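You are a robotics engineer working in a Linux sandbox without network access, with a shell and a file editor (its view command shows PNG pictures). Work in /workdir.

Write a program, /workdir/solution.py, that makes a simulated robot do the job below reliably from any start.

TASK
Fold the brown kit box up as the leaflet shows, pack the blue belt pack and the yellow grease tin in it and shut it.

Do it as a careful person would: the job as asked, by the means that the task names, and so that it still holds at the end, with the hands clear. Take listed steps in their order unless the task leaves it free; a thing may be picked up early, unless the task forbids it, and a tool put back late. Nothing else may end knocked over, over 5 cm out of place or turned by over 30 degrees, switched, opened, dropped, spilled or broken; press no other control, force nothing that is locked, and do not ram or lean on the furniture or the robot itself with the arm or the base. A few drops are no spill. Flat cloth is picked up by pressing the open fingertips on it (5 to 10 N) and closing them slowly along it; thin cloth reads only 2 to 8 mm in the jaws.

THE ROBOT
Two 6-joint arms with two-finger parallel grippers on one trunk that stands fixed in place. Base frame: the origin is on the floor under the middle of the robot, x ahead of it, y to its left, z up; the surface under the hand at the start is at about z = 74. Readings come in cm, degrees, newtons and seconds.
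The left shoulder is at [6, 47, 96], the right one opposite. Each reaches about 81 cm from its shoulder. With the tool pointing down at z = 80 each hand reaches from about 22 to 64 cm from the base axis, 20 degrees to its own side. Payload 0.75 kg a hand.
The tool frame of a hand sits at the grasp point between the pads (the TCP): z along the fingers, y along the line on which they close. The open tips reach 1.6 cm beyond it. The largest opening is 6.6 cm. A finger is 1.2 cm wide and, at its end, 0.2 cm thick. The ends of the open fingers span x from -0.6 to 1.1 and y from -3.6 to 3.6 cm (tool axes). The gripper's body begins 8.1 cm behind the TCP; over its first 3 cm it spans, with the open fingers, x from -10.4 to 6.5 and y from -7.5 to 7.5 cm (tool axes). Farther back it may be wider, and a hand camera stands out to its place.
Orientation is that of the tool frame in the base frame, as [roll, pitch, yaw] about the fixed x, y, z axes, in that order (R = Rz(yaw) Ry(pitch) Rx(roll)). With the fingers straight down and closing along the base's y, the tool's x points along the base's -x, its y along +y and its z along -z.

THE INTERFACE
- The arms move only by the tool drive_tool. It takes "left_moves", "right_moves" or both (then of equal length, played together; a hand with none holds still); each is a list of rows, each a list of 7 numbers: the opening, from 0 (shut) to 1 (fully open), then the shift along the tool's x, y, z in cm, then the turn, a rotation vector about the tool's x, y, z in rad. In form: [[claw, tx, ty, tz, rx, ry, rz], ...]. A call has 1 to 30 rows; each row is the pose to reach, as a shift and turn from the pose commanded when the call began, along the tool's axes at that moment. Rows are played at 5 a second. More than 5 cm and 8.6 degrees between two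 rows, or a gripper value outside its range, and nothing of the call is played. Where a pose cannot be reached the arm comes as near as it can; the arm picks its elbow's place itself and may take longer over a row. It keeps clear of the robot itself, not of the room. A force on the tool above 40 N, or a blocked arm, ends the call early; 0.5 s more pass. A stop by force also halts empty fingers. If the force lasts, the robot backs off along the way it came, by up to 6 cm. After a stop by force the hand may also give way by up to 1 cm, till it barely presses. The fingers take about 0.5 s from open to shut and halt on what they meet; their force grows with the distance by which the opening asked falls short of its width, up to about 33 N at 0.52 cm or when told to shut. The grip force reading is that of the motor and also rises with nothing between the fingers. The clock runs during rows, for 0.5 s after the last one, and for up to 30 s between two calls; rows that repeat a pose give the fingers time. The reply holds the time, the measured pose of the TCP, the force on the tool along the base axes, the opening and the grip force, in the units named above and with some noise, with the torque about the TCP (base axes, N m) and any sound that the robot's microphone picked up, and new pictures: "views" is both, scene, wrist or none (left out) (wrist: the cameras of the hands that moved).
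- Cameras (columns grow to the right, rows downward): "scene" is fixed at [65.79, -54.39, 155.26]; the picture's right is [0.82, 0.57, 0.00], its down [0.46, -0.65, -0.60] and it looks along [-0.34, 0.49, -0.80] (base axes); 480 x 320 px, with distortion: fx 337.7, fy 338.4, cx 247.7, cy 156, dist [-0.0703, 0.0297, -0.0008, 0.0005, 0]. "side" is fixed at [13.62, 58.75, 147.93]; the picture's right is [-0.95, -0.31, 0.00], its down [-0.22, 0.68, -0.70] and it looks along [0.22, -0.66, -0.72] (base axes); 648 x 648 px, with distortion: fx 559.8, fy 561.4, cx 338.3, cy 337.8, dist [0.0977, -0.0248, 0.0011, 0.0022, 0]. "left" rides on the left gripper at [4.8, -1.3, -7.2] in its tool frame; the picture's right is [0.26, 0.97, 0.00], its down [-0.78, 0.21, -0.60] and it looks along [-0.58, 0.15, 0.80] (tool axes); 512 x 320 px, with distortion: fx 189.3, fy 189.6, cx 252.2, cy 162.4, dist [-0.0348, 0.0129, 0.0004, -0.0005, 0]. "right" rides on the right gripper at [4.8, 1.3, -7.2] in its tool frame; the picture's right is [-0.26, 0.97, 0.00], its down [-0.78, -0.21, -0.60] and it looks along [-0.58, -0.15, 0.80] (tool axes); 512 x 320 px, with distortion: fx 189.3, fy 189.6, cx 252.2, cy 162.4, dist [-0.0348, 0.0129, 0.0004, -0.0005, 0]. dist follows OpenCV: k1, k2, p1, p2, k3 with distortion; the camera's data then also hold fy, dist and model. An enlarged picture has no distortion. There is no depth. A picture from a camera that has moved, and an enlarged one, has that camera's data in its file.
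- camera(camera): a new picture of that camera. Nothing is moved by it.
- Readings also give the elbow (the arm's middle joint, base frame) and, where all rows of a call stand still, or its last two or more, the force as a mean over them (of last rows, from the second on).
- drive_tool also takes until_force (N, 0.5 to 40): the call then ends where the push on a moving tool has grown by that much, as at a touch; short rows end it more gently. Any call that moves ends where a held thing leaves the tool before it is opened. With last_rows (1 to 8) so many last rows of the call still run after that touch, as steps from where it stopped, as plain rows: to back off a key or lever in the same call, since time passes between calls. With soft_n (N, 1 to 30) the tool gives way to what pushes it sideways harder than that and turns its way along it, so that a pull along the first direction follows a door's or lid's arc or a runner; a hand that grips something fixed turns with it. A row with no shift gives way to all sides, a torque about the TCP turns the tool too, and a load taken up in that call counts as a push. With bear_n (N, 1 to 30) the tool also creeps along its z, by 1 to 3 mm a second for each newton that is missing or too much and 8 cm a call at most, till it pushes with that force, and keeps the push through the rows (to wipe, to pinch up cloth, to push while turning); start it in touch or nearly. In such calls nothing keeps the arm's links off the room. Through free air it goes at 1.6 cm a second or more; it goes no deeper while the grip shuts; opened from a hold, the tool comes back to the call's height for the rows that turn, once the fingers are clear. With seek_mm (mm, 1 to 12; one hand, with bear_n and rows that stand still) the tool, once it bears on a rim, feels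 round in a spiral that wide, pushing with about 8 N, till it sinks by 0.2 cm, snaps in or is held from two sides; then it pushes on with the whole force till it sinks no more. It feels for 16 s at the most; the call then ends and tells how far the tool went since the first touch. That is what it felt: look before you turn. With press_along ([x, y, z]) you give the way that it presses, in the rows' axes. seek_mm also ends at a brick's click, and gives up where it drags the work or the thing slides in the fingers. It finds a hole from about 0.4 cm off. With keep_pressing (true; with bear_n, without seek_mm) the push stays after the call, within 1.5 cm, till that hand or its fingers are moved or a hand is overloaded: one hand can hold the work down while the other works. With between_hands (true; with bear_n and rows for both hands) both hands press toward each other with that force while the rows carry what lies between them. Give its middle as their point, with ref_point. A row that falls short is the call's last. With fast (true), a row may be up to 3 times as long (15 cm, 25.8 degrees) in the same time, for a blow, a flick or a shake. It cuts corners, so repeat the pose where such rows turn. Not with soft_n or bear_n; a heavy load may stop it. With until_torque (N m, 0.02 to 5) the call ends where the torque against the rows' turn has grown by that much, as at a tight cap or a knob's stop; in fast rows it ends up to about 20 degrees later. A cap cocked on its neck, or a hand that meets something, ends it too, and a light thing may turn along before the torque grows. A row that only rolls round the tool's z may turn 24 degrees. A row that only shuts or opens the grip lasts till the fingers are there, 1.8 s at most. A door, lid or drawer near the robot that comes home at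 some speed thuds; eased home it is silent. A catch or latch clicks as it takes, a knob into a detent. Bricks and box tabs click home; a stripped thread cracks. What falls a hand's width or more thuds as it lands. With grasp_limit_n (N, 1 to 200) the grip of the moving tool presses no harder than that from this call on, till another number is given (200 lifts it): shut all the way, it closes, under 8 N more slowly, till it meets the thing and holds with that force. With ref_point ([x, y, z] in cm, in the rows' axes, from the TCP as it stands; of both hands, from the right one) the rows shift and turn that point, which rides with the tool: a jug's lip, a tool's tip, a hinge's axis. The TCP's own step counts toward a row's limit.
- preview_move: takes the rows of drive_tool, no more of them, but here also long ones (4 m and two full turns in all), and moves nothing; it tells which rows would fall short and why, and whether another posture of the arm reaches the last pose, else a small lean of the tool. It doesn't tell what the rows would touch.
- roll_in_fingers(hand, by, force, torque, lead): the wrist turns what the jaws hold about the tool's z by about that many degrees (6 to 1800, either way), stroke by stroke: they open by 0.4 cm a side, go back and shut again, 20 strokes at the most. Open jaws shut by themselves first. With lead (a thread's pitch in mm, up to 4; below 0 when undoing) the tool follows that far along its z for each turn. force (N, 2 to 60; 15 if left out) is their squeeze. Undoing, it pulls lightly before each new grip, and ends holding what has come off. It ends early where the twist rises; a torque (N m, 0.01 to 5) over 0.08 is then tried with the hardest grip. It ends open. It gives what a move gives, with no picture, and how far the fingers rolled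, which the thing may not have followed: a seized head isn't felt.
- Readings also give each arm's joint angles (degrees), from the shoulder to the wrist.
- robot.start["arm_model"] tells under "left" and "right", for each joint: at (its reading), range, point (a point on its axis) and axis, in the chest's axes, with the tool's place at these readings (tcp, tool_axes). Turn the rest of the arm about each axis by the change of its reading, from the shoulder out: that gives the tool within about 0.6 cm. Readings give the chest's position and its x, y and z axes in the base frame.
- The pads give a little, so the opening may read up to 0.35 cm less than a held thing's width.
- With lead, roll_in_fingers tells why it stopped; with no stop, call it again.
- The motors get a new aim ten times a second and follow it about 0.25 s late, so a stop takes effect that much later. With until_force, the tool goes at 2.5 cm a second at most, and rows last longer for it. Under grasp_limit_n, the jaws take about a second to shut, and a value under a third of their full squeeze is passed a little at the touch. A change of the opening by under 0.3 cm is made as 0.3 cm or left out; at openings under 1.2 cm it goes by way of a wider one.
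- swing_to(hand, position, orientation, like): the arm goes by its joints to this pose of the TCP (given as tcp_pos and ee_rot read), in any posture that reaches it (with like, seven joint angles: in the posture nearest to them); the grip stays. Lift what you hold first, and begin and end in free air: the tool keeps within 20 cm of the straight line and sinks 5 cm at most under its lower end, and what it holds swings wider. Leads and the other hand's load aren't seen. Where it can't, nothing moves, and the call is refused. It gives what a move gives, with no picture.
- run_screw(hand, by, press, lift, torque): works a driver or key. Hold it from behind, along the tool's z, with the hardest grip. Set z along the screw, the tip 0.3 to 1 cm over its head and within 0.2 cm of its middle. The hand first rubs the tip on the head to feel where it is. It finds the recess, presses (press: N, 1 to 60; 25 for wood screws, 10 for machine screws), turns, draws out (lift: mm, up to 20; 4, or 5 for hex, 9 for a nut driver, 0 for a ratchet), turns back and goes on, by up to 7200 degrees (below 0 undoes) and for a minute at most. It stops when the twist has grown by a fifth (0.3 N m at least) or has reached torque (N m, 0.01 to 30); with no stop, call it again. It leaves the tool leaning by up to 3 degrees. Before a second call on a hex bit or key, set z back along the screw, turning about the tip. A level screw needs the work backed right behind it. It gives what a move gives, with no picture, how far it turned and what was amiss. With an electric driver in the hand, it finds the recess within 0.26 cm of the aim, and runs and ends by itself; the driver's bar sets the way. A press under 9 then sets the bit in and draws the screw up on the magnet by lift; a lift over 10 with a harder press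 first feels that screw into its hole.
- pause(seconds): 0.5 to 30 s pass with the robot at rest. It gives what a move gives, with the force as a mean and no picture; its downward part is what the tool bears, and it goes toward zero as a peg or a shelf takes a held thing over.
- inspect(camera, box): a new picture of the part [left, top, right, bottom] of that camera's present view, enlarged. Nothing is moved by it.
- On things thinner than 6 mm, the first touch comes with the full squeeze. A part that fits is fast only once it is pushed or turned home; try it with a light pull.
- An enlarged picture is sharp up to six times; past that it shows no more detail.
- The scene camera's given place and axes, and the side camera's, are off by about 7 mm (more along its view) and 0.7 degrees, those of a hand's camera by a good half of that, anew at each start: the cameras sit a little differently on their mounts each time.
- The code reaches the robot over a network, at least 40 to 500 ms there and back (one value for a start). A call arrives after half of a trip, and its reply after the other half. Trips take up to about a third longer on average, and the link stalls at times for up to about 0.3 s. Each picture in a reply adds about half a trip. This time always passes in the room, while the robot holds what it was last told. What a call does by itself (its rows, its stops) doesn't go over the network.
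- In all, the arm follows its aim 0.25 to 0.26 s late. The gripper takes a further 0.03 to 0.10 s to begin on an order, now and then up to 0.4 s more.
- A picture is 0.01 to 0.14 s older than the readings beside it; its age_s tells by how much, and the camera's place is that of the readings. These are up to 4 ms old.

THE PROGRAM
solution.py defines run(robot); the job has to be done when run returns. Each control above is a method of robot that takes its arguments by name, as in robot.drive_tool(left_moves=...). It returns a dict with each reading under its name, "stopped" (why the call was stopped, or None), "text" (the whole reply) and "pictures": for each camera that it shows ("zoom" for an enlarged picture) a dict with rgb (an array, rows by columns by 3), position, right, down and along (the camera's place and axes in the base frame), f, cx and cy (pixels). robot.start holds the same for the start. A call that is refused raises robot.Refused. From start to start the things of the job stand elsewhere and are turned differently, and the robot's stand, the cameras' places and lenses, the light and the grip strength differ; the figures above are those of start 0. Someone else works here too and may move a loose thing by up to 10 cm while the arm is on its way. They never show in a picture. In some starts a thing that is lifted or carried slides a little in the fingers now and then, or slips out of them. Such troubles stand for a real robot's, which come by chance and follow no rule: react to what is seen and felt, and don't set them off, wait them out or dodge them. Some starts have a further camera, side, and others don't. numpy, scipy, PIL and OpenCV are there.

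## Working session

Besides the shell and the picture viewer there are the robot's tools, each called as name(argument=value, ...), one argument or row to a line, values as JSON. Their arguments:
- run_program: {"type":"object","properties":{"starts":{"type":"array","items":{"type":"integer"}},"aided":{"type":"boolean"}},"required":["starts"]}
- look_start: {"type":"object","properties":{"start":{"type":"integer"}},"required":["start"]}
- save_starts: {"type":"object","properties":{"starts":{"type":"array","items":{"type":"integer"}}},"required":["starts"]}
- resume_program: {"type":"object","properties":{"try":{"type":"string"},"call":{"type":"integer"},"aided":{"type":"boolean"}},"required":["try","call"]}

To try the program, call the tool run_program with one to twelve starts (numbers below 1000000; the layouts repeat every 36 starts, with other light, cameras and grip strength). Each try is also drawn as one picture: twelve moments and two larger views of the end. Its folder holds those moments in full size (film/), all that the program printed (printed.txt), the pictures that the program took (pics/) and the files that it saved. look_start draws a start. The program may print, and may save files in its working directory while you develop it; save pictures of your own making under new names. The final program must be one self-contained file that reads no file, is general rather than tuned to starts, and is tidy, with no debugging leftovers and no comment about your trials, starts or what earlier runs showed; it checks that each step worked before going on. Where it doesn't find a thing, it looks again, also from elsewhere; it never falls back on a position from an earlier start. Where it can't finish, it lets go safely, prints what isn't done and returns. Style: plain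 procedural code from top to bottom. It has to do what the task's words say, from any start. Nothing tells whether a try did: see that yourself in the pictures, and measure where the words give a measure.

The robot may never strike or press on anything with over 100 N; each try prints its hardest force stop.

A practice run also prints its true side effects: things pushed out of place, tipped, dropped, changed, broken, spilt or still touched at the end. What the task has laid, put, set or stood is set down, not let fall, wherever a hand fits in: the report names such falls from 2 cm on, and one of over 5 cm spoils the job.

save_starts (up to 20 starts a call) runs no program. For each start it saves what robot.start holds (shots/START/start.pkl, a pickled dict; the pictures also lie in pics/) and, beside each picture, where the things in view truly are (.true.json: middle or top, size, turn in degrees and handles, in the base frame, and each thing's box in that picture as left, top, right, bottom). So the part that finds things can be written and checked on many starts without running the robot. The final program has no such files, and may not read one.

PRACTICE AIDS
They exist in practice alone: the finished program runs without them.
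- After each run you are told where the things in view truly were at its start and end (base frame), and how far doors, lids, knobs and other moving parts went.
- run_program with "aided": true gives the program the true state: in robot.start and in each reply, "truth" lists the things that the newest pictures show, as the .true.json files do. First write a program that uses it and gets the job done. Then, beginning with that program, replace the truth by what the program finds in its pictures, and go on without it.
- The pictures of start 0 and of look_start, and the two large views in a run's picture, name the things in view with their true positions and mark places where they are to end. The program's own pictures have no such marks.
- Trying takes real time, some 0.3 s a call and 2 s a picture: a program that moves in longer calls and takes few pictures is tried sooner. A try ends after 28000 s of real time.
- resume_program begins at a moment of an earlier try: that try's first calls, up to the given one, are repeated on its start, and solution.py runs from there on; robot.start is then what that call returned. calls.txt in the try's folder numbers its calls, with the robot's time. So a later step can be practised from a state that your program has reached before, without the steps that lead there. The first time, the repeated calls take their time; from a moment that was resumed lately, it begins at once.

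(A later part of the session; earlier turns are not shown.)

```bash
cd /workdir; cat src/f_shift.py src/g_fold.py; cat dev/devlib.py; cat dev/e15.py
```

```text
# ---------------------------------------------------------------- sliding the box

DRAG_FORCE = 11


def drag(goal):
    """Both hands press on the card and slide it toward a pose."""
    start = now.box.copy()
    ys = [-5, 0, 5, 10.3, 16, 21, 25] + [-10.3, -16] * (now.angles["front"] < 5)
    places = [(x, y, 0) for x in (-5, 0, 5) for y in ys]
    poses = [start + k * (goal - start) for k in (0, 0.5, 1)]
    options = {}
    trees = card_trees()
    for hand in HANDS:
        options[hand] = []
        for s, cost in hold_stops(hand, places):
            costs, swept = [], []
            for pose in poses:
                now.box = pose
                more, b = rate(hand, [s], [[trees if pose is poses[0] else card_trees_far]], 0)
                costs.append(more); swept.append(b)
                if not np.isfinite(more):
                    break
            now.box = start
            if np.isfinite(max(costs)):
                options[hand].append((cost + max(costs), s, swept))
        options[hand] = sorted(options[hand], key=lambda o: o[0])[:120]
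    best = np.inf, None, None
    for (ca, a, sa), (cb, b, sb) in product(options["left"], options["right"]):
        cost = ca + cb + 25 / (np.linalg.norm(a.tip - b.tip) + 0.1)
        if cost < best[0]:
            cost += tightness(min(gap_between(u, v) for u, v in zip(sa, sb)) - 1.5, 3)
            best = min(best, (cost, a, b), key=lambda o: o[0])
    if not np.isfinite(best[0]):
        raise Trouble("no drag")
    holds = dict(zip(HANDS, best[1:]))
    log('drag',best[0],best[1].tip,best[2].tip)
    for hand in HANDS:
        let_go(hand)
    for hand in HANDS:
        retire(hand)
    for hand in HANDS:
        approach(hand, holds[hand], rest=0)
        follow(hand, [holds[hand]], 0.5, rest=0)
        now.arm[hand].hold = holds[hand]
    paths = {}
    far = max(np.linalg.norm((box_axes(goal)[0] - box_axes(start)[0]) @ s.tip + vec(*(goal - start)[:2], 0)) for s in holds.values())
    for hand, s in holds.items():
        poses = []
        for k in np.linspace(0, 1, int(far / 0.6) + 2):
            now.box = start + k * (goal - start)
            poses.append(in_world(s))
        slide = unit(poses[-1][0] - poses[0][0] + 1e-6)
        paths[hand] = line(hand, [(*poses[0][:3], -DRAG_FORCE * UP)]
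                           + [(p, R, 0, DRAG_FORCE * (0.45 * slide - UP)) for p, R, _, _ in poses], 0.9)
    play(paths, rest=2)
    for hand in HANDS:
        let_go(hand)


card_trees_far = [cKDTree([[0, 0, -99]])] * 2


# ---------------------------------------------------------------- folding

PRISE_FORCE = 12


def along_edge(out, skew, flip, lean):
    """Axes for a hand whose fingers close across an edge: tilted along it by skew, and outward by lean."""
    skew, lean = np.radians([skew, lean])
    down = -np.sin(lean) * out - np.cos(lean) * UP
    return frame(np.cos(skew) * down + np.sin(skew) * cross(UP, out), flip * (np.sin(lean) * UP - np.cos(lean) * out))


def spoke(out, angle):
    return out * np.cos(np.radians(angle)) + UP * np.sin(np.radians(angle))


def width_of(name):
    panel = PANELS[name]
    return ((panel.outline - panel.pivot[:2]) @ panel.out[:2]).max()


def attitudes(name, shifts, leans):
    """Places along a crease and attitudes of the hand: a cost, the place, the axes and the outer finger."""
    panel = PANELS[name]
    for shift, skew, lean, side in product(shifts, (0, 12, -12, 24, -24, 36, -36, 48, -48), leans, (1, -1)):
        R = along_edge(panel.out, skew, -side, lean)
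        root = panel.pivot * (1, 1, 0) + shift * panel.axis + UP * tip_drop(R)
        yield abs(skew) / 120 + abs(lean - leans[0]) / 40 + abs(shift) / 15, root, R, side


def prise_ways(name, shifts):
    out, width = PANELS[name].out, width_of(name)
    for cost, root, R, side in attitudes(name, shifts, (7, 14)):
        yield cost, [stop(root + out * (width + 0.8), R, 1, side, -2.5 * UP, {name: 0}),
                     stop(root + width * spoke(out, 20), R, 1, side, -PRISE_FORCE * out, {name: 20}),
                     stop(root + width * spoke(out, 60), R, 1, side, bends={name: 60})]


def prise_once(hand, name, first, top):
    """Press a fingertip against a flat panel's cut edge and lift it by friction; tell how high it got."""
    out, width, R, side = PANELS[name].out, width_of(name), first.R, first.side
    holder = OTHER[hand]
    approach(hand, first)
    follow(hand, [first, stop(first.tip - 0.8 * out, R, 1, side, -6 * out - 2 * UP)], 0.5)
    root = in_box(tip_at(hand, side)) - width * out
    reached = 0
    for angles in ([0], [4, 8, 12, 16], range(21, 37, 5), range(42, top + 1, 6)):
        stops = [stop(root + width * spoke(out, a), R, 1, side,
                      -PRISE_FORCE * np.interp(a, (45, 75), (1, 0.3)) * spoke(out, 0.9 * a)
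                      + (min(a / 4, 3.5) - (a == 0)) * spoke(out, a + 90)) for a in angles]
        counter = 0.5 * PRISE_FORCE * out * np.cos(np.radians(angles[-1]))
        if not play({hand: line(hand, [in_world(s) for s in stops], 0.6), holder: bearing(holder, counter)}, rest=0):
            raise Trouble("a hand was stopped: " + now.reading["stopped"])
        here = in_box(tip_at(hand, side))
        along, high = (here - root) @ out, (here - root)[2]
        upd(); log('   prise',angles[-1],here-root,round(np.hypot(along,high)-width,2),angs())
        if np.hypot(along, high) < width - 1:
            break
        reached = np.degrees(np.arctan2(high, along))
    clear = root + (width + 1.0) * out + UP * (high + 0.6)
    back = [in_world(stop(p, R, 1, side)) for p in (here + 0.3 * (clear - here), clear)]
    play({hand: line(hand, back), holder: bearing(holder)}, rest=0)
    return reached


def prise(name, shifts, places, top=48):
    plan = set_up(prise_ways(name, shifts), places); told(plan); sync()
    for _ in range(6):
        if prise_once(plan.hand, name, plan.stops[0], top) > 0.7 * top:
            sync()
            return
        sync()
    raise Trouble("a panel can't be lifted")


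def crease_ways(name, shifts, most):
    """Get a finger under a lifted panel and turn it well past upright, so that it springs back to about there."""
    out, width = PANELS[name].out, width_of(name)
    for cost, root, R, side in attitudes(name, shifts, (10, 0, 22)):
        def at(radius, angle, rise, push=(0, 0, 0), bends=None):
            return stop(root + radius * spoke(out, angle) + UP * rise, R, 1, side, push, bends)

        stops = [at(width + 0.9, 0, 0.35, bends={})]
        stops += [at(width, a, -1.4, -3 * out, {name: a} if a == 90 else None) for a in range(20, 91, 14)]
        stops += [at(width - 1.6, a, 0.6 * np.sin(np.radians(a - 90)), a / 30 * spoke(out, a + 90),
                     {name: a} if a == most else None) for a in np.linspace(90, most, 6)[1:]]
        stops[-1].wait = 6
        yield cost, stops + [at(width, most - 25, 0.6), at(width, 115, 2.2, bends={name: 90})]


def ear_ways(name):
    """The shut fingers sweep an ear round its crease. They push low down, or the side would fold instead,
    unless the side's other ear is in and props it."""
    _, s, end = name
    crease = vec(9.15 * s, 7.32 * end, 0)
    styles = [(skew, lean, 0.9, 13.4, 140) for skew in (24, 36, 48) for lean in (0, 12)]
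    if now.angles["ear", s, -end] > 60:
        styles += [(skew, lean, 3.0, 14.3, 148) for skew in (0, 18, 36) for lean in (-15, -30)]
    for (skew, lean, height, wide, most), spin in product(styles, range(0, 360, 45)):
        R = along_edge(vec(s, 0, 0), -skew * s * end, 1, lean) @ rot_z(np.radians(spin))
        root = crease + UP * (height + tip_drop(R))

        def at(angle, rise=0, push=0, bends=None):
            a = np.radians(angle)
            return stop(root + vec(-4.1 * s * np.sin(a), 4.1 * end * np.cos(a), rise), R, 0, 0,
                        -push * vec(s * np.cos(a), end * np.sin(a), 0), bends)

        stops = [stop(root + vec((wide - 9.15) * s, 3.8 * end, 0), R, 0, bends={name: -15})]
        stops += [at(a, 0, 1.5, {name: a} if a == 60 else None) for a in range(0, 121, 30)]
        stops += [at(most, 0, 2, {name: 150}), at(105), at(72), at(60, 6.3 - height, bends={name: 85})]
        stops[-4].wait = 3
        yield abs(skew - 36) / 120 + abs(lean - 6) / 60 + (spin % 90) / 450, stops


def roll_ways():
    """Turn the inner wall over the ears with one finger while the other backs the front wall; then squeeze."""
    out = vec(0, -1, 0)
    for skew, flip in product((0, 12, -12, 24, -24), (1, -1)):
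        def at(y, z, lean, width, push=(0, 0), bends=None):
            R = along_edge(out, skew, flip, lean)
            return stop((0, y, z + tip_drop(R)), R, width / OPENING, flip, (0, *push),
                        bends and dict(zip(("front", "top", "inner"), bends)))

        yield abs(skew) / 60, [
            at(-19.7, 0.6, 20, 0, bends=(0, 15, 15)), at(-17.5, 0.6, 28, 0), at(-15.2, 1.4, 28, 0, (2, 1)),
            at(-13.2, 3.0, 28, 0, (3, 2)), at(-10.8, 4.4, 28, 0, (4, 1)),
            at(-8.0, 5.4, 28, 0, (5, 0), (90, 12, 12)),
            at(-8.0, 6.8, 28, 0, (4, 0)), at(-7.0, 7.8, 25, 5.4, (3, 0)), at(-5.4, 8.0, 25, 5.4, (2, -1)),
            at(-3.9, 7.2, 25, 5.4, (2, -2)), at(-3.2, 5.8, 25, 5.2, (3, -3), (90, 45, 45)),
            at(-3.5, 4.0, 14, 4.5, (2, -3)), at(-4.3, 2.6, 0, 3.5, (0, -2)), at(-5.6, 1.8, 0, 2.2),
            at(-6.9, 1.5, 0, 0.9, bends=(90, 90, 90)), at(-7.1, 1.5, 0, 0.5), at(-6.3, 1.5, 0, 2.2),
            at(-6.3, 7, 0, 2.2, bends=(90, 90, 90))]


FLOOR_PLACES = [(x, y) for x in (-6, -4, -2, 0, 2, 4, 6) for y in (-6, -3, 0, 3, 6)]


import pickle, time
np.set_printoptions(precision=2, suppress=True, linewidth=200)
LOG=[]
def log(*a):
    with open('log.txt','a') as f: print(*a,file=f)
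TR={}
KEY={'left side':('side',-1),'right side':('side',1),'left front ear':('ear',-1,-1),'right front ear':('ear',1,-1),'left back ear':('ear',-1,1),'right back ear':('ear',1,1),'front wall':'front','wall top':'top','inner wall':'inner','back wall':'back','lid':'lid','left lid wing':('wing',-1),'right lid wing':('wing',1),'lid flap':'flap'}
SH={'left side':'LS','right side':'RS','left front ear':'LF','right front ear':'RF','left back ear':'LB','right back ear':'RB','front wall':'FW','wall top':'WT','inner wall':'IW','back wall':'BW','lid':'LID','left lid wing':'LW','right lid wing':'RW','lid flap':'FL'}
def upd(r=None):
    r=r or now.reading
    for t in r.get('truth',[]): TR[t['name'].replace('brown kit box ','')]=t
    return [t['name'].replace('brown kit box ','') for t in r.get('truth',[])]
def ang(tag=''):
    names=upd()
    if not names: return
    b=TR['brown kit box']
    log('  T',tag,b['centre'],b['yaw'],b['tilt'],' '.join(f"{s}={TR[n]['now']:.0f}"+('' if n in names else '?') for n,s in SH.items() if n in TR and abs(TR[n]['now'])>0.6))
def truebox():
    upd(); b=TR['brown kit box']; c=vec(*b['centre'][:2]); yaw=np.radians(b['yaw'])
    num=0;den=0
    pl=placements({KEY[n]:TR[n]['now'] if n in TR else 0 for n in KEY})
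    for n in ('left side','right side','front wall','back wall','lid','inner wall'):
        if n in upd():
            R,t=pl[KEY[n]]; m=rot_z(yaw)@(R@PANELS[KEY[n]].pivot+t); d=vec(*TR[n]['pivot'][:2])-c
            num+=m[0]*d[1]-m[1]*d[0]; den+=m[:2]@m[:2]
    return vec(*c,yaw+(num/den if den>150 else 0))
def show(tag,hand,side=0):
    r=now.reading; arm=now.arm[hand]; p,R=forward(hand,arm.q); want=p+R@(TIP+vec(0,side*r[hand+'_gripper_width']/2,0))
    log(tag,hand[0],'want',in_box(want),'is',in_box(tip_at(hand,side)),'dq',np.degrees(true_joints(hand)-arm.q).round(1),'F',np.round(vec(*r.get(hand+'_mean force',r[hand+'_force']))@box_axes()[0]),'w',r[hand+'_gripper_width'],r['stopped'] or '')
def zoom(cam,P,rad):
    if cam not in now.fixed: now.fixed[cam]=now.robot.camera(camera=cam)['pictures'][cam]
    c=now.fixed[cam]; p,R=given_pose(c); u=project(c,(P-p)@R); w=c['f']*rad/np.linalg.norm(P-p)
    H,W=c['rgb'].shape[:2]; a=W/H
    return now.robot.inspect(camera=cam,box=[int(v) for v in (max(0,u[0]-w*a),max(0,u[1]-w),min(W,u[0]+w*a),min(H,u[1]+w))])
def begin(robot):
    now.robot=robot; now.reading=robot.start
    now.fixed={k:v for k,v in robot.start.get('pictures',{}).items() if k in('scene','side')}
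    now.arm={h:SimpleNamespace(offset=np.zeros(6),grip=1.0,hold=None) for h in HANDS}
    now.angles={n:0.0 for n in PANELS}
    for h in HANDS: take_over(h)
OFF={25:{'left':[0.9,0.37,-0.49,-3.18,0.51,3.35],'right':[0.58,-0.19,0.13,0.29,-1.25,1.31]},8:{'left':[-1.32,-0.23,-0.34,3.13,1.46,-1.07],'right':[-0.34,-0.45,0.73,1.23,-1.01,-3.72]}}
def cheat(s):
    for h in HANDS:
        now.arm[h].offset=np.radians(OFF[s][h]); now.arm[h].q=true_joints(h)
_play=play
def play(paths,**kw):
    ok=_play(paths,**kw); r=now.reading
    for h in paths:
        a=now.arm[h]; q=read_joints(h)
        LOG.append(dict(h=h,t=r['time'],cmd=inverse(h,*a.commanded,q),q=q,F=r[h+'_force'],T=r[h+'_ft_torque'],mean=r.get(h+'_mean force'),drift=a.drift.copy(),push=a.push.copy(),want=a.q-a.offset))
    if not ok: log('STOPPED',r['stopped'],r['text'][:300])
    return ok
def dump(): pickle.dump(LOG,open('data.pkl','wb'))
def sync():
    now.box=truebox()
    for n,k in KEY.items():
        if n in TR: now.angles[k]=TR[n]['now']
    for n in ('blue belt pack','yellow grease tin'):
        if n in TR and 'centre' in TR[n]: now.things[n]=SimpleNamespace(centre=vec(*TR[n]['centre']),yaw=np.radians(TR[n]['yaw']),size=vec(*TR[n]['size']))
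def told(plan):
    log('plan',plan.hand,'cost',round(plan.cost,2),'gap',round(plan.gap,1),'first',plan.stops[0].tip,'z',plan.stops[0].R[:,2],'x',plan.stops[0].R[:,0],'hold',plan.hold.tip,plan.hold.R[:,2])
def doit(plan,chunk=2,pics=(),pace=.6,go=True):
    h=plan.hand
    if go: told(plan); sync(); approach(h,plan.stops[0],above=0.1)
    for i in range(0,len(plan.stops),chunk):
        follow(h,plan.stops[i:i+chunk],pace,rest=0); upd(); s=plan.stops[min(i+chunk,len(plan.stops))-1]
        upd(); log(' ',i,'want',s.tip,'off',in_box(tip_at(h,s.side))-s.tip,'w',now.reading[h+'_gripper_width'],[l for l in now.reading['text'].split('\n') if 'click' in l or 'sound' in l or 'hear' in l],angs())
        if i in pics: zoom('scene',world(0,0,3),16)
    sync(); ang('done')
def angs():
    return ' '.join(f"{s}={TR[n]['now']:.0f}" for n,s in SH.items() if n in TR and abs(TR[n]['now'])>0.9)
def run(robot):
    begin(robot); cheat(25); now.things={}
    for n,v in globals().get('INIT',{}).items(): TR[n]={'now':v}
    sync(); log(now.box)
    now.leaflet=SimpleNamespace(foot=vec(63,0,74),axes=np.column_stack([vec(0,-1,0),vec(.34,0,.94),vec(-.94,0,.34)]))
    try: exp()
    finally: dump()
def tipzoom(h,side,w=45):
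    c=now.robot.start['pictures'][h] if 'pictures' in now.robot.start and h in now.robot.start['pictures'] else None
    u=(252+side*0+ (85 if side>0 else -75)+(-0 if h=='left' else 0),0)
    pos=vec(4.81,1.3*SIGN[h],-7.22); sg=-SIGN[h]
    A=np.column_stack([[0.2565*sg,0.9666,0],[-0.7753,0.2059*sg,-0.5971],[-0.5772,0.153*sg,0.8022]])
    u=project(c,(TIP+vec(0,side*3.3,0)-pos)@A)
    return now.robot.inspect(camera=h,box=[int(u[0]-w),int(u[1]-w*.625),int(u[0]+w),int(u[1]+w*.625)])
def exp():
    drag(vec(40.5,2,0)); sync(); log(now.box)
    for s in (1,-1):
        n=('side',s)
        prise(n,(0,-3,3),[(x,y,abs(y)/6) for x,y in FLOOR_PLACES if abs(y)<4],top=48)
        doit(set_up(crease_ways(n,(0,-3,3,-5,5),165),[(x,y,0) for x,y in FLOOR_PLACES]),chunk=6)
    log('MARK',now.reading['time'])
    for e in (-1,1):
      for s in (1,-1):
        doit(set_up(ear_ways(('ear',s,e)),[(x,y,0) for x,y in FLOOR_PLACES]),chunk=2 if e<0 else 7)
    for k in HANDS: retire(k)
    log('MARK',now.reading['time'])
    prise('inner',(0,-2,2),[(x,y,abs(x)/6) for x,y in FLOOR_PLACES if abs(x)<3],top=72)
    log('MARK',now.reading['time'])
    doit(set_up(roll_ways(),[(x,y,abs(x)/6) for x,y in FLOOR_PLACES if y>0]),chunk=1,pics=(5,9,12))
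    for k in HANDS: retire(k)
    zoom('scene',world(0,0,3),16)
```

View /workdir/start0/pics/000_scene.png

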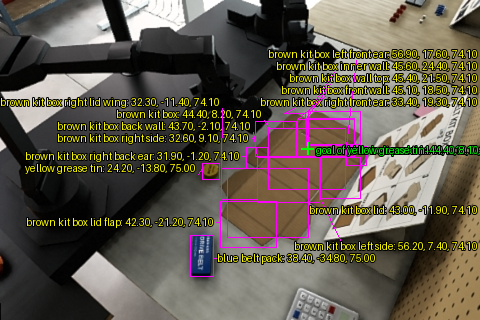

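```bash
cd /workdir; ls runs; ls runs/029_start25 runs/029_start25/pics; cat runs/029_start25/log.txt | cut -c1-220
```

```text
003_start2
004_start3
005_start4
006_start23
007_start8
008_start23
009_start25
010_start25
011_start25
012_start25
013_start25
014_start25
015_start25
016_start25
017_start25
018_start25
019_start25
020_start25
021_start25
022_start25
023_start25
024_start25
025_start25
026_start25
027_start25
028_start25
029_start25
runs/029_start25:
calls.txt
data.pkl
film
film.png
log.txt
pics
printed.txt
solution.py

runs/029_start25/pics:
000_left.json
000_left.png
000_right.json
000_right.png
000_scene.json
000_scene.png
000_side.json
000_side.png
138_zoom.json
138_zoom.png
144_zoom.json
144_zoom.png
148_zoom.json
148_zoom.png
158_zoom.json
158_zoom.png
[39.1   0.1   0.09]
drag 0.8995666615080671 [ 5.   21.    0.43] [  0.   -16.     0.43]
[40.4   1.5   0.01]
plan left cost 1.77 gap 5.3 first [15.3   3.    0.41] z [-0.1  -0.59 -0.8 ] x [-0.07  0.81 -0.58] hold [-6.    0.    0.55] [ 0.27  0.21 -0.94]
   prise 0 [5.26 0.07 0.04] -0.09 
   prise 16 [5.1  0.26 1.12] -0.13 RS=12
   prise 36 [4.42 0.69 2.48] -0.28 RS=28
   prise 48 [3.7  0.69 3.56] -0.22 RS=42
plan left cost 1.76 gap 6.3 first [15.4   5.    0.77] z [-0.14 -0.59 -0.8 ] x [-0.1   0.81 -0.58] hold [-6.   -6.    0.41] [ 0.08  0.11 -0.99]
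  0 want [10.44  5.    4.21] off [ 0.7   0.87 -0.32] w 6.59 [] RS=59
  6 want [5.53 5.   1.97] off [0.86 0.2  0.64] w 6.59 [] RS=139 RF=-10 RB=-10
  12 want [6.89 5.   7.47] off [ 0.07 -0.09  0.03] w 6.56 [] RS=81 RF=-1 RB=-1
  T done [39.7, 2.3, 74.1] 6.0 0 RS=81 RF=-1 RB=-1
plan right cost 0.76 gap 4.6 first [-15.3    0.     0.18] z [ 0.12  0.21 -0.97] x [ 0.03 -0.98 -0.21] hold [4.   0.   0.42] [-0.1  -0.52 -0.85]
   prise 0 [-5.33  0.03  0.02] -0.02 RS=81 RF=-1 RB=-1
   prise 16 [-5.27  0.09  1.08] 0.02 LS=11 RS=81 RF=-1 RB=-1
   prise 36 [-4.71  0.1   2.66] 0.06 LS=30 RS=81 RF=-1 RB=-1
   prise 48 [-3.98  0.1   3.65] 0.05 LS=43 RS=81 RF=-1 RB=-1
plan right cost 0.73 gap 5.8 first [-15.4    0.     0.53] z [ 0.17  0.21 -0.96] x [ 0.04 -0.98 -0.2 ] hold [6.   6.   0.42] [-0.05 -0.53 -0.85]
  0 want [-10.44   0.     3.98] off [-0.33  0.32  0.11] w 6.59 [] LS=70 RS=81 RF=-1 RB=-1
  6 want [-5.53  0.    1.73] off [0.01 0.29 0.46] w 6.59 [] LS=151 RS=81 LF=-44 RF=-1 LB=-44 RB=-1
  12 want [-6.89  0.    7.23] off [ 0.17  0.05 -0.06] w 6.56 [] LS=88 RS=81 LF=-20 RF=-1 LB=-20 RB=-1
  T done [39.9, 2.2, 74.1] 6.0 0 LS=88 RS=81 LF=-20 RF=-1 LB=-20 RB=-1
MARK 139.4
plan right cost 0.8 gap 9.8 first [ 13.4  -11.12   1.01] z [ 0.    0.74 -0.67] x [1. 0. 0.] hold [6.   6.   0.42] [-0.05 -0.53 -0.85]
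  0 want [  9.15 -11.42   1.01] off [-0.04 -0.15 -0.05] w 0.0 [] LS=88 RS=83 LF=-20 RF=20 LB=-20 RB=-1
  2 want [ 5.6  -9.37  1.01] off [-0.14  0.05 -0.06] w 0.0 [] LS=88 RS=84 LF=-20 RF=65 LB=-20 RB=-1
  4 want [ 5.6  -5.27  1.01] off [ 0.03 -0.02  0.14] w 0.0 [] LS=88 RS=72 LF=-20 RF=118 LB=-20 RB=-1
  6 want [ 5.19 -6.26  1.01] off [ 0.02  0.01 -0.11] w 0.0 [] LS=88 RS=67 LF=-20 RF=97 LB=-20 RB=-1
  8 want [ 5.6  -9.37  6.41] off [-0.07  0.1  -0.02] w 0.0 [] LS=88 RS=67 LF=-20 RF=78 LB=-20 RB=-1
  T done [39.9, 2.2, 74.1] 6.0 0 LS=88 RS=67 LF=-20 RF=78 LB=-20 RB=-1
plan right cost 0.27 gap 13.9 first [-13.4  -11.12   1.  ] z [ 0.    0.59 -0.81] x [-1. -0. -0.] hold [6.   6.   0.42] [-0.05 -0.53 -0.85]
  0 want [ -9.15 -11.42   1.  ] off [ 0.13  0.04 -0.  ] w 0.0 [] LS=92 RS=67 LF=18 RF=78 LB=-20 RB=-1
  2 want [-5.6  -9.37  1.  ] off [0.08 0.13 0.04] w 0.0 [] LS=91 RS=67 LF=66 RF=78 LB=-20 RB=-1 WT=1
  4 want [-5.6  -5.27  1.  ] off [-0.01  0.01 -0.13] w 0.0 [] LS=90 RS=67 LF=130 RF=78 LB=-20 RB=-1 WT=1
  6 want [-5.19 -6.26  1.  ] off [-0.03 -0.01  0.01] w 0.0 [] LS=84 RS=67 LF=111 RF=78 LB=-20 RB=-1 WT=1
  8 want [-5.6  -9.37  6.4 ] off [-0.07  0.03 -0.05] w 0.0 [] LS=84 RS=67 LF=87 RF=78 LB=-20 RB=-1 WT=1
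  T done [39.9, 2.2, 74.1] 6.0 0 LS=84 RS=67 LF=87 RF=78 LB=-20 RB=-1 WT=1
plan left cost 0.57 gap 7.9 first [13.4  11.12  1.  ] z [ 0.   -0.59 -0.81] x [-1. -0.  0.] hold [ 2.   -6.    0.46] [ 0.15  0.31 -0.94]
  0 want [6.51 4.18 1.  ] off [ 0.24 -0.1   0.16] w 0.0 [] LS=84 RS=79 LF=87 RF=78 LB=-20 RB=152 WT=1
  7 want [5.6  9.37 6.4 ] off [-0.05 -0.08 -0.02] w 0.0 [] LS=84 RS=77 LF=87 RF=78 LB=-20 RB=86 WT=1
  T done [39.9, 2.2, 74.1] 6.0 0 LS=84 RS=77 LF=87 RF=78 LB=-20 RB=86 WT=1
plan left cost 0.25 gap 6.8 first [-14.3   11.12   3.26] z [-0.21 -0.59 -0.78] x [-0.97 -0.    0.26] hold [ 2.   -6.    0.46] [ 0.15  0.31 -0.94]
  0 want [-6.98  3.84  3.26] off [-0.19 -0.24 -0.04] w 0.0 [] LS=76 RS=77 LF=87 RF=78 LB=154 RB=86 WT=1
  7 want [-5.6   9.37  6.56] off [ 0.05 -0.07  0.04] w 0.0 [] LS=76 RS=77 LF=87 RF=78 LB=88 RB=86 WT=1
  T done [39.9, 2.2, 74.1] 6.0 0 LS=76 RS=77 LF=87 RF=78 LB=88 RB=86 WT=1
MARK 247.8
plan right cost 0.1 gap 4.9 first [  0.   -19.65   0.05] z [ 0.    0.12 -0.99] x [-1.  0.  0.] hold [0.   6.   0.43] [ 0.08 -0.11 -0.99]
   prise 0 [ 0.03 -5.18 -0.01] -0.03 LS=76 RS=77 LF=87 RF=78 LB=88 RB=86
   prise 16 [ 0.32 -4.92  1.52] -0.06 LS=76 RS=77 LF=87 RF=78 LB=88 RB=86 FW=4 WT=5 IW=5
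   prise 36 [ 0.32 -4.49  2.92] 0.15 LS=76 RS=77 LF=87 RF=78 LB=88 RB=86 FW=6 WT=11 IW=10
   prise 72 [ 0.29 -1.78  4.95] 0.05 LS=76 RS=77 LF=87 RF=78 LB=88 RB=86 FW=7 WT=45 IW=14
MARK 267.6
plan right cost 0.83 gap 3.8 first [  0.   -19.7    0.67] z [ 0.    0.34 -0.94] x [-1.  0.  0.] hold [0.   6.   0.51] [-0.06 -0.34 -0.94]
  0 want [  0.   -19.7    0.67] off [-0.12 -0.13 -0.24] w 0.0 [] LS=76 RS=77 LF=86 RF=78 LB=88 RB=86 WT=18 IW=2
  1 want [  0.   -17.5    0.69] off [ 0.16 -0.73 -0.35] w 0.0 [] LS=76 RS=77 LF=86 RF=78 LB=88 RB=86 WT=16 IW=2
  2 want [  0.   -15.2    1.49] off [ 1.22 -2.48 -0.32] w 0.0 [] LS=76 RS=77 LF=86 RF=78 LB=88 RB=86 WT=23 IW=5
  3 want [  0.   -13.2    3.09] off [ 0.93 -0.02  1.01] w 0.0 [] LS=76 RS=77 LF=86 RF=78 LB=88 RB=86 FW=4 WT=68 IW=12
  4 want [  0.   -10.8    4.49] off [0.61 0.11 0.84] w 0.0 [] LS=76 RS=77 LF=86 RF=78 LB=88 RB=86 FW=11 WT=93 IW=12
  5 want [ 0.   -8.    5.49] off [-0.55  1.05  0.22] w 0.0 [] LS=76 RS=77 LF=86 RF=78 LB=88 RB=86 WT=54 IW=2
  6 want [ 0.   -8.    6.89] off [-0.54  1.09  0.16] w 0.0 [] LS=76 RS=77 LF=86 RF=78 LB=88 RB=86 WT=53 IW=2
  7 want [ 0.   -7.    7.88] off [-0.24  0.67  0.08] w 5.38 [] LS=76 RS=77 LF=86 RF=78 LB=88 RB=86 WT=53 IW=2
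  8 want [ 0.   -5.4   8.08] off [-0.07  0.3   0.01] w 5.38 [] LS=76 RS=77 LF=86 RF=78 LB=88 RB=86 WT=53 IW=2
  9 want [ 0.   -3.9   7.28] off [-0.31  0.28 -0.3 ] w 5.38 [] LS=76 RS=77 LF=86 RF=78 LB=88 RB=86 WT=53 IW=2
  10 want [ 0.   -3.2   5.88] off [-0.32  0.46 -0.19] w 5.38 [] LS=76 RS=77 LF=86 RF=78 LB=88 RB=86 WT=53 IW=2
  11 want [ 0.   -3.5   4.06] off [-0.26  0.39 -0.13] w 4.67 [] LS=76 RS=77 LF=86 RF=78 LB=88 RB=86 WT=53 IW=2
  12 want [ 0.   -4.3   2.64] off [-0.02 -0.04 -0.11] w 3.46 [] LS=76 RS=77 LF=86 RF=78 LB=88 RB=86 WT=53 IW=2
  13 want [ 0.   -5.6   1.84] off [ 0.07  0.05 -0.08] w 2.24 [] LS=76 RS=77 LF=86 RF=78 LB=88 RB=86 WT=53 IW=2
  14 want [ 0.   -6.9   1.54] off [ 0.08 -0.05 -0.11] w 0.86 [] LS=76 RS=77 LF=86 RF=78 LB=88 RB=86 WT=53 IW=2
  15 want [ 0.   -7.1   1.54] off [ 0.11 -0.17 -0.03] w 0.45 [] LS=76 RS=77 LF=86 RF=78 LB=88 RB=86 WT=53 IW=2
  16 want [ 0.   -6.3   1.54] off [ 0.17 -0.1  -0.02] w 2.14 [] LS=76 RS=77 LF=86 RF=78 LB=88 RB=86 WT=53 IW=2
  17 want [ 0.   -6.3   7.04] off [ 0.12 -0.11 -0.12] w 2.14 [] LS=76 RS=77 LF=86 RF=78 LB=88 RB=86 WT=53 IW=2
  T done [40.6, 2.6, 74.1] 9.0 0 LS=76 RS=77 LF=86 RF=78 LB=88 RB=86 WT=53 IW=2
```

View /workdir/runs/029_start25/film.png

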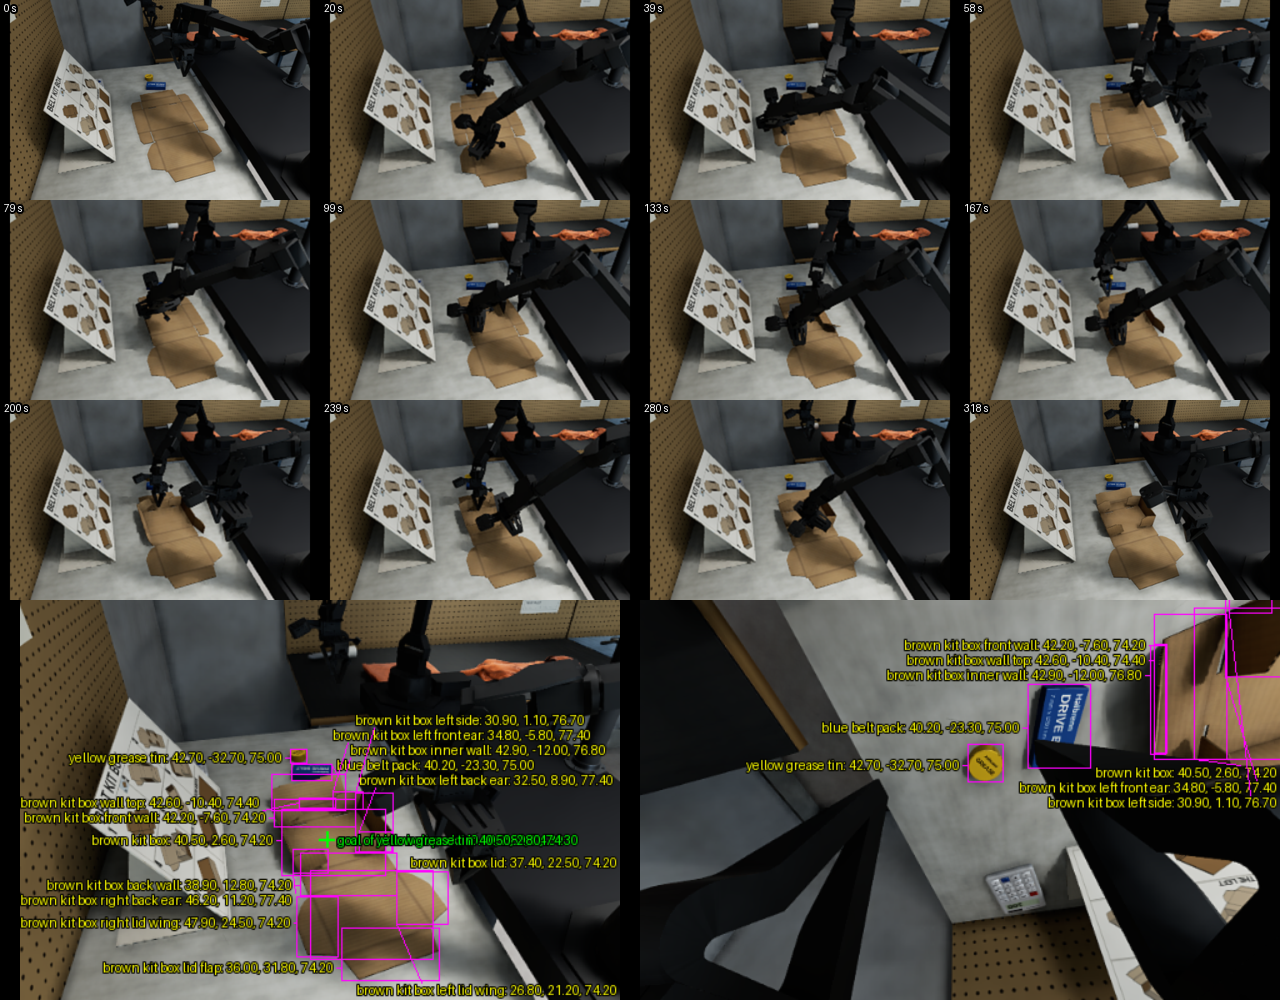

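```bash
cd /workdir; ls dev v; cat dev/off.py; cat dev/mont.py; python3 - <<'E'
import json
t=json.load(open('shots/25/pics/000_scene.true.json'))
for x in t if isinstance(t,list) else t['things']:
    print(json.dumps(x)[:420])
E
```

```text
dev:
devlib.py
e1.py
e10.py
e11.py
e12.py
e13.py
e14.py
e15.py
e16.py
e17.py
e18.py
e19.py
e2.py
e3.py
e4.py
e5.py
e6.py
e7.py
e8.py
e9.py
geo.py
kin.py
lib0.py
lib1.py
mont.py
off.py
ortho.py
sheet.py
summ.py
t1.py
t10.py
t11.py
t12.py
t13.py
t2.py
t3.py
t4.py
t5.py
t6.py
t7.py
t8.py
t9.py
util.py

v:
a.png
b.png
c.png
cal.pkl
# offline harness: exec the sources with a fake state
import glob,time,sys
exec(''.join(open(f).read() for f in sorted(glob.glob('src/[a-y]_*.py'))))
np.set_printoptions(precision=2, suppress=True, linewidth=200)
now.box=vec(39.1,.1,.09); now.angles={n:0.0 for n in PANELS}; now.things={}
now.leaflet=SimpleNamespace(foot=vec(63,0,74),axes=np.column_stack([vec(0,-1,0),vec(.34,0,.94),vec(-.94,0,.34)]))
now.arm={h:SimpleNamespace(offset=np.zeros(6),grip=1.0,q=rest_joints(h),push=np.zeros(3),hold=None) for h in HANDS}
def pp(tag,plan):
    if not np.isfinite(plan.cost): print(tag,'NONE'); return
    print(tag,plan.hand,'cost',round(plan.cost,2),'gap',round(plan.gap,1),'first',plan.stops[0].tip,'z',plan.stops[0].R[:,2],'x',plan.stops[0].R[:,0],'hold',plan.hold.tip,plan.hold.R[:,2])
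import sys,glob,cv2,numpy as np,os
# mont.py run pattern cols width [from to]
run=sys.argv[1]
if run=='last': run=sorted(glob.glob('runs/*'))[-1]
else: run=glob.glob(f'runs/{run}*')[0]
fs=sorted(glob.glob(f'{run}/{sys.argv[2]}')); n=int(sys.argv[3]); W=int(sys.argv[4])
if len(sys.argv)>5: fs=fs[int(sys.argv[5]):int(sys.argv[6])]
ims=[]
H=None
for f in fs:
    im=cv2.imread(f); H=H or int(W*im.shape[0]/im.shape[1]); k=min(W/im.shape[1],H/im.shape[0])
    im=cv2.resize(im,None,fx=k,fy=k,interpolation=cv2.INTER_AREA)[:H,:W]; o=np.zeros((H,W,3),np.uint8); o[:im.shape[0],:im.shape[1]]=im
    o=(255*(o/255)**0.75).astype(np.uint8)
    cv2.putText(o,os.path.basename(f)[:-4],(3,14),0,0.5,(0,255,255),1); ims.append(o)
while len(ims)%n: ims.append(ims[0]*0)
cv2.imwrite('v/a.png',np.vstack([np.hstack(ims[i:i+n]) for i in range(0,len(ims),n)]))
{"name": "brown kit box", "centre": [39.1, 0.1, 74.1], "size": [18.3, 15.3, 0.3], "yaw": 5.0, "tilt": 0, "foot_top_z": [74.0, 74.3], "box": [213, 162, 294, 211]}
{"name": "blue belt pack", "centre": [40.2, -23.3, 75.0], "size": [10.0, 4.8, 2.0], "yaw": -13.0, "tilt": 0, "foot_top_z": [74.0, 76.0], "box": [217, 131, 249, 144]}
{"name": "brown kit box inside", "top": [39.1, 0.2, 74.3], "size": [15.6, 11.6], "yaw": 5.0}
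{"name": "yellow grease tin", "centre": [42.7, -32.7, 75.0], "size": [4.7, 4.7, 2.0], "yaw": 32.0, "tilt": 0, "foot_top_z": [74.0, 76.0], "box": [216, 119, 229, 130]}
{"name": "brown kit box back wall", "centre": [38.2, 10.3, 74.1], "moves": "turns", "axis": [1.0, 0.09, 0.0], "pivot": [38.4, 7.7, 74.1], "now": -0.0, "shut_open": [90.0, 0.0], "box": [226, 196, 301, 226]}
{"name": "brown kit box left side", "centre": [27.4, -1.0, 74.1], "moves": "turns", "axis": [-0.09, 1.0, 0.0], "pivot": [30.0, -0.8, 74.1], "now": 0.0, "shut_open": [90.0, 0.0], "box": [274, 160, 311, 196]}
{"name": "brown kit box left back ear", "centre": [26.4, 9.2, 74.1], "handles": [[27.3, 11.5, 74.1]], "moves": "turns", "axis": [1.0, 0.09, 0.0], "pivot": [26.6, 6.3, 74.1], "now": 0.0, "shut_open": [90.0, 0.0], "box": [294, 191, 317, 211]}
{"name": "brown kit box front wall", "centre": [40.1, -10.2, 74.1], "moves": "turns", "axis": [-1.0, -0.09, 0.0], "pivot": [39.8, -7.6, 74.1], "now": -0.0, "shut_open": [90.0, 0.0], "box": [209, 153, 273, 173]}
{"name": "brown kit box lid", "centre": [37.3, 20.1, 74.1], "moves": "turns", "axis": [1.0, 0.09, 0.0], "pivot": [37.9, 13.0, 74.1], "now": 0.0, "shut_open": [90.0, 0.0], "box": [232, 210, 327, 276]}
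{"name": "brown kit box right side", "centre": [50.9, 1.2, 74.1], "moves": "turns", "axis": [0.09, -1.0, 0.0], "pivot": [48.2, 0.9, 74.1], "now": 0.0, "shut_open": [90.0, 0.0], "box": [195, 174, 225, 215]}
{"name": "brown kit box right back ear", "centre": [49.9, 11.4, 74.1], "handles": [[49.3, 13.6, 74.1]], "moves": "turns", "axis": [1.0, 0.09, 0.0], "pivot": [50.3, 8.5, 74.1], "now": 0.0, "shut_open": [90.0, 0.0], "box": [205, 210, 230, 231]}
{"name": "brown kit box left front ear", "centre": [28.3, -11.2, 74.1], "handles": [[29.6, -13.4, 74.1]], "moves": "turns", "axis": [-1.0, -0.09, 0.0], "pivot": [28.0, -8.3, 74.1], "now": -0.0, "shut_open": [90.0, 0.0], "box": [268, 150, 289, 163]}
{"name": "brown kit box left lid wing", "centre": [26.5, 19.4, 74.1], "handles": [[24.8, 20.5, 74.1]], "moves": "turns", "axis": [-0.09, 1.0, 0.0], "pivot": [28.6, 19.3, 74.1], "now": 0.0, "shut_open": [90.0, 0.0], "box": [301, 211, 339, 253]}
{"name": "brown kit box wall top", "centre": [40.4, -13.2, 74.1], "moves": "turns", "axis": [-1.0, -0.09, 0.0], "pivot": [40.3, -12.8, 74.1], "now": -0.0, "shut_open": [90.0, 0.0], "box": [210, 152, 266, 163]}
{"name": "brown kit box inner wall", "centre": [40.6, -16.1, 74.1], "handles": [[40.8, -17.9, 74.1]], "moves": "turns", "axis": [-1.0, -0.09, 0.0], "pivot": [40.4, -13.5, 74.1], "now": -0.0, "shut_open": [90.0, 0.0], "box": [208, 143, 266, 161]}
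{"name": "brown kit box right lid wing", "centre": [47.9, 21.4, 74.1], "handles": [[49.5, 22.8, 74.1]], "moves": "turns", "axis": [0.09, -1.0, 0.0], "pivot": [45.9, 20.9, 74.1], "now": 0.0, "shut_open": [90.0, 0.0], "box": [219, 227, 249, 273]}
```

```bash
cd /workdir; for r in 020 021 022 023 024 025 026 027 028; do echo "== $r $(grep -c . runs/${r}_start25/log.txt 2>/dev/null)"; grep -E "T done|MARK" runs/${r}_start25/log.txt 2>/dev/null | cut -c1-130; done; awk '/^def ear_ways/,/^def roll_ways/' runs/024_start25/solution.py
```

```text
== 020 60
  T done [38.7, 0.5, 74.1] 8.0 0 RS=71 RF=-1 RB=-1
  T done [38.9, 0.3, 74.1] 8.0 0 LS=71 RS=71 LF=-1 RF=-1 LB=-1 RB=-1
  T done [38.9, 0.4, 74.1] 8.0 0 LS=70 RS=71 LF=-1 RF=97 LB=-1 RB=-1
  T done [38.9, 0.4, 74.1] 8.0 0 LS=71 RS=71 LF=97 RF=97 LB=-1 RB=-1
  T done [38.9, 0.4, 74.1] 8.0 0 LS=71 RS=73 LF=96 RF=97 LB=-1 RB=99
== 021 13
== 022 26
  T done [38.9, 0.2, 74.1] 8.0 0 LS=72 RS=72 LF=96 RF=96 LB=24 RB=92
MARK
== 023 42
  T done [38.9, 0.3, 74.1] 8.0 0 LS=72 RS=72 LF=96 RF=96 LB=94 RB=92
MARK 251.0
  T done [39.4, 0.6, 74.1] 11.0 0 LS=71 RS=71 LF=96 RF=96 LB=92 RB=92 WT=18 IW=40
MARK 280.2
  T done [39.4, 0.5, 74.1] 11.0 0 LS=71 RS=71 LF=96 RF=96 LB=92 RB=92 WT=18 IW=40
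== 024 27
MARK 272.8
  T done [39.1, 0.4, 74.1] 9.0 0 LS=71 RS=72 LF=96 RF=97 LB=92 RB=92 FW=66 WT=72 IW=12
== 025 30
== 026 47
  T done [38.7, 0.5, 74.1] 8.0 0 RS=82 RF=-1 RB=-1
  T done [39.0, 0.3, 74.1] 9.0 0 LS=85 RS=82 LF=-12 RF=-1 LB=-12 RB=-1
MARK 112.8
  T done [39.0, 0.3, 74.1] 9.0 0 LS=85 RS=82 LF=-12 RF=92 LB=-12 RB=-1
  T done [39.1, 0.3, 74.1] 9.0 0 LS=76 RS=82 LF=94 RF=91 LB=-12 RB=-1 WT=1
  T done [38.4, 0.5, 74.1] 12.0 0 LS=76 RS=83 LF=92 RF=91 LB=-12 RB=19 WT=1
== 027 2
== 028 17
def ear_ways(name):
    """One finger sweeps the ear round its crease; then both squeeze it against the side."""
    _, s, end = name
    out, crease = vec(s, 0, 0), vec(9.15 * s, 7.32 * end, 0)
    for skew, lean, flip in product((24, 36, 48), (0, 12, -12), (1, -1)):
        if lean < 0 and skew < 30:
            continue
        R = along_edge(out, -skew * s * end, flip, lean)
        low = crease + UP * (1.2 + tip_drop(R))
        stops = []
        for angle, radius, grip in ((-50, 5.6, 0), (0, 4, 0), (30, 3.6, 1), (60, 3.4, 1), (90, 3.4, 1),
                                    (115, 3.6, 1), (135, 4, 1)):
            a = np.radians(angle)
            stops.append(stop(low + radius * vec(-s * np.sin(a), end * np.cos(a), 0), R, grip, flip,
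                              bends={name: max(angle, 0)} if angle in (-50, 30, 115) else None))
        R = along_edge(out, -skew * s * end, flip, 0)
        middle = low + vec(-0.2 * s, -4.2 * end, 0)
        touch = {name: 180, ("side", s): 90}
        stops += [stop(middle, R, 0.7), stop(middle, R, 0.2), stop(middle, R, 0.09, bends=touch),
                  stop(middle, R, 0.09), stop(middle, R, 0.4), stop(middle - R[:, 2] * 6, R, 0.4, bends=touch)]
        yield abs(skew - 36) / 120 + abs(lean - 3) / 40, stops


def roll_ways():
```

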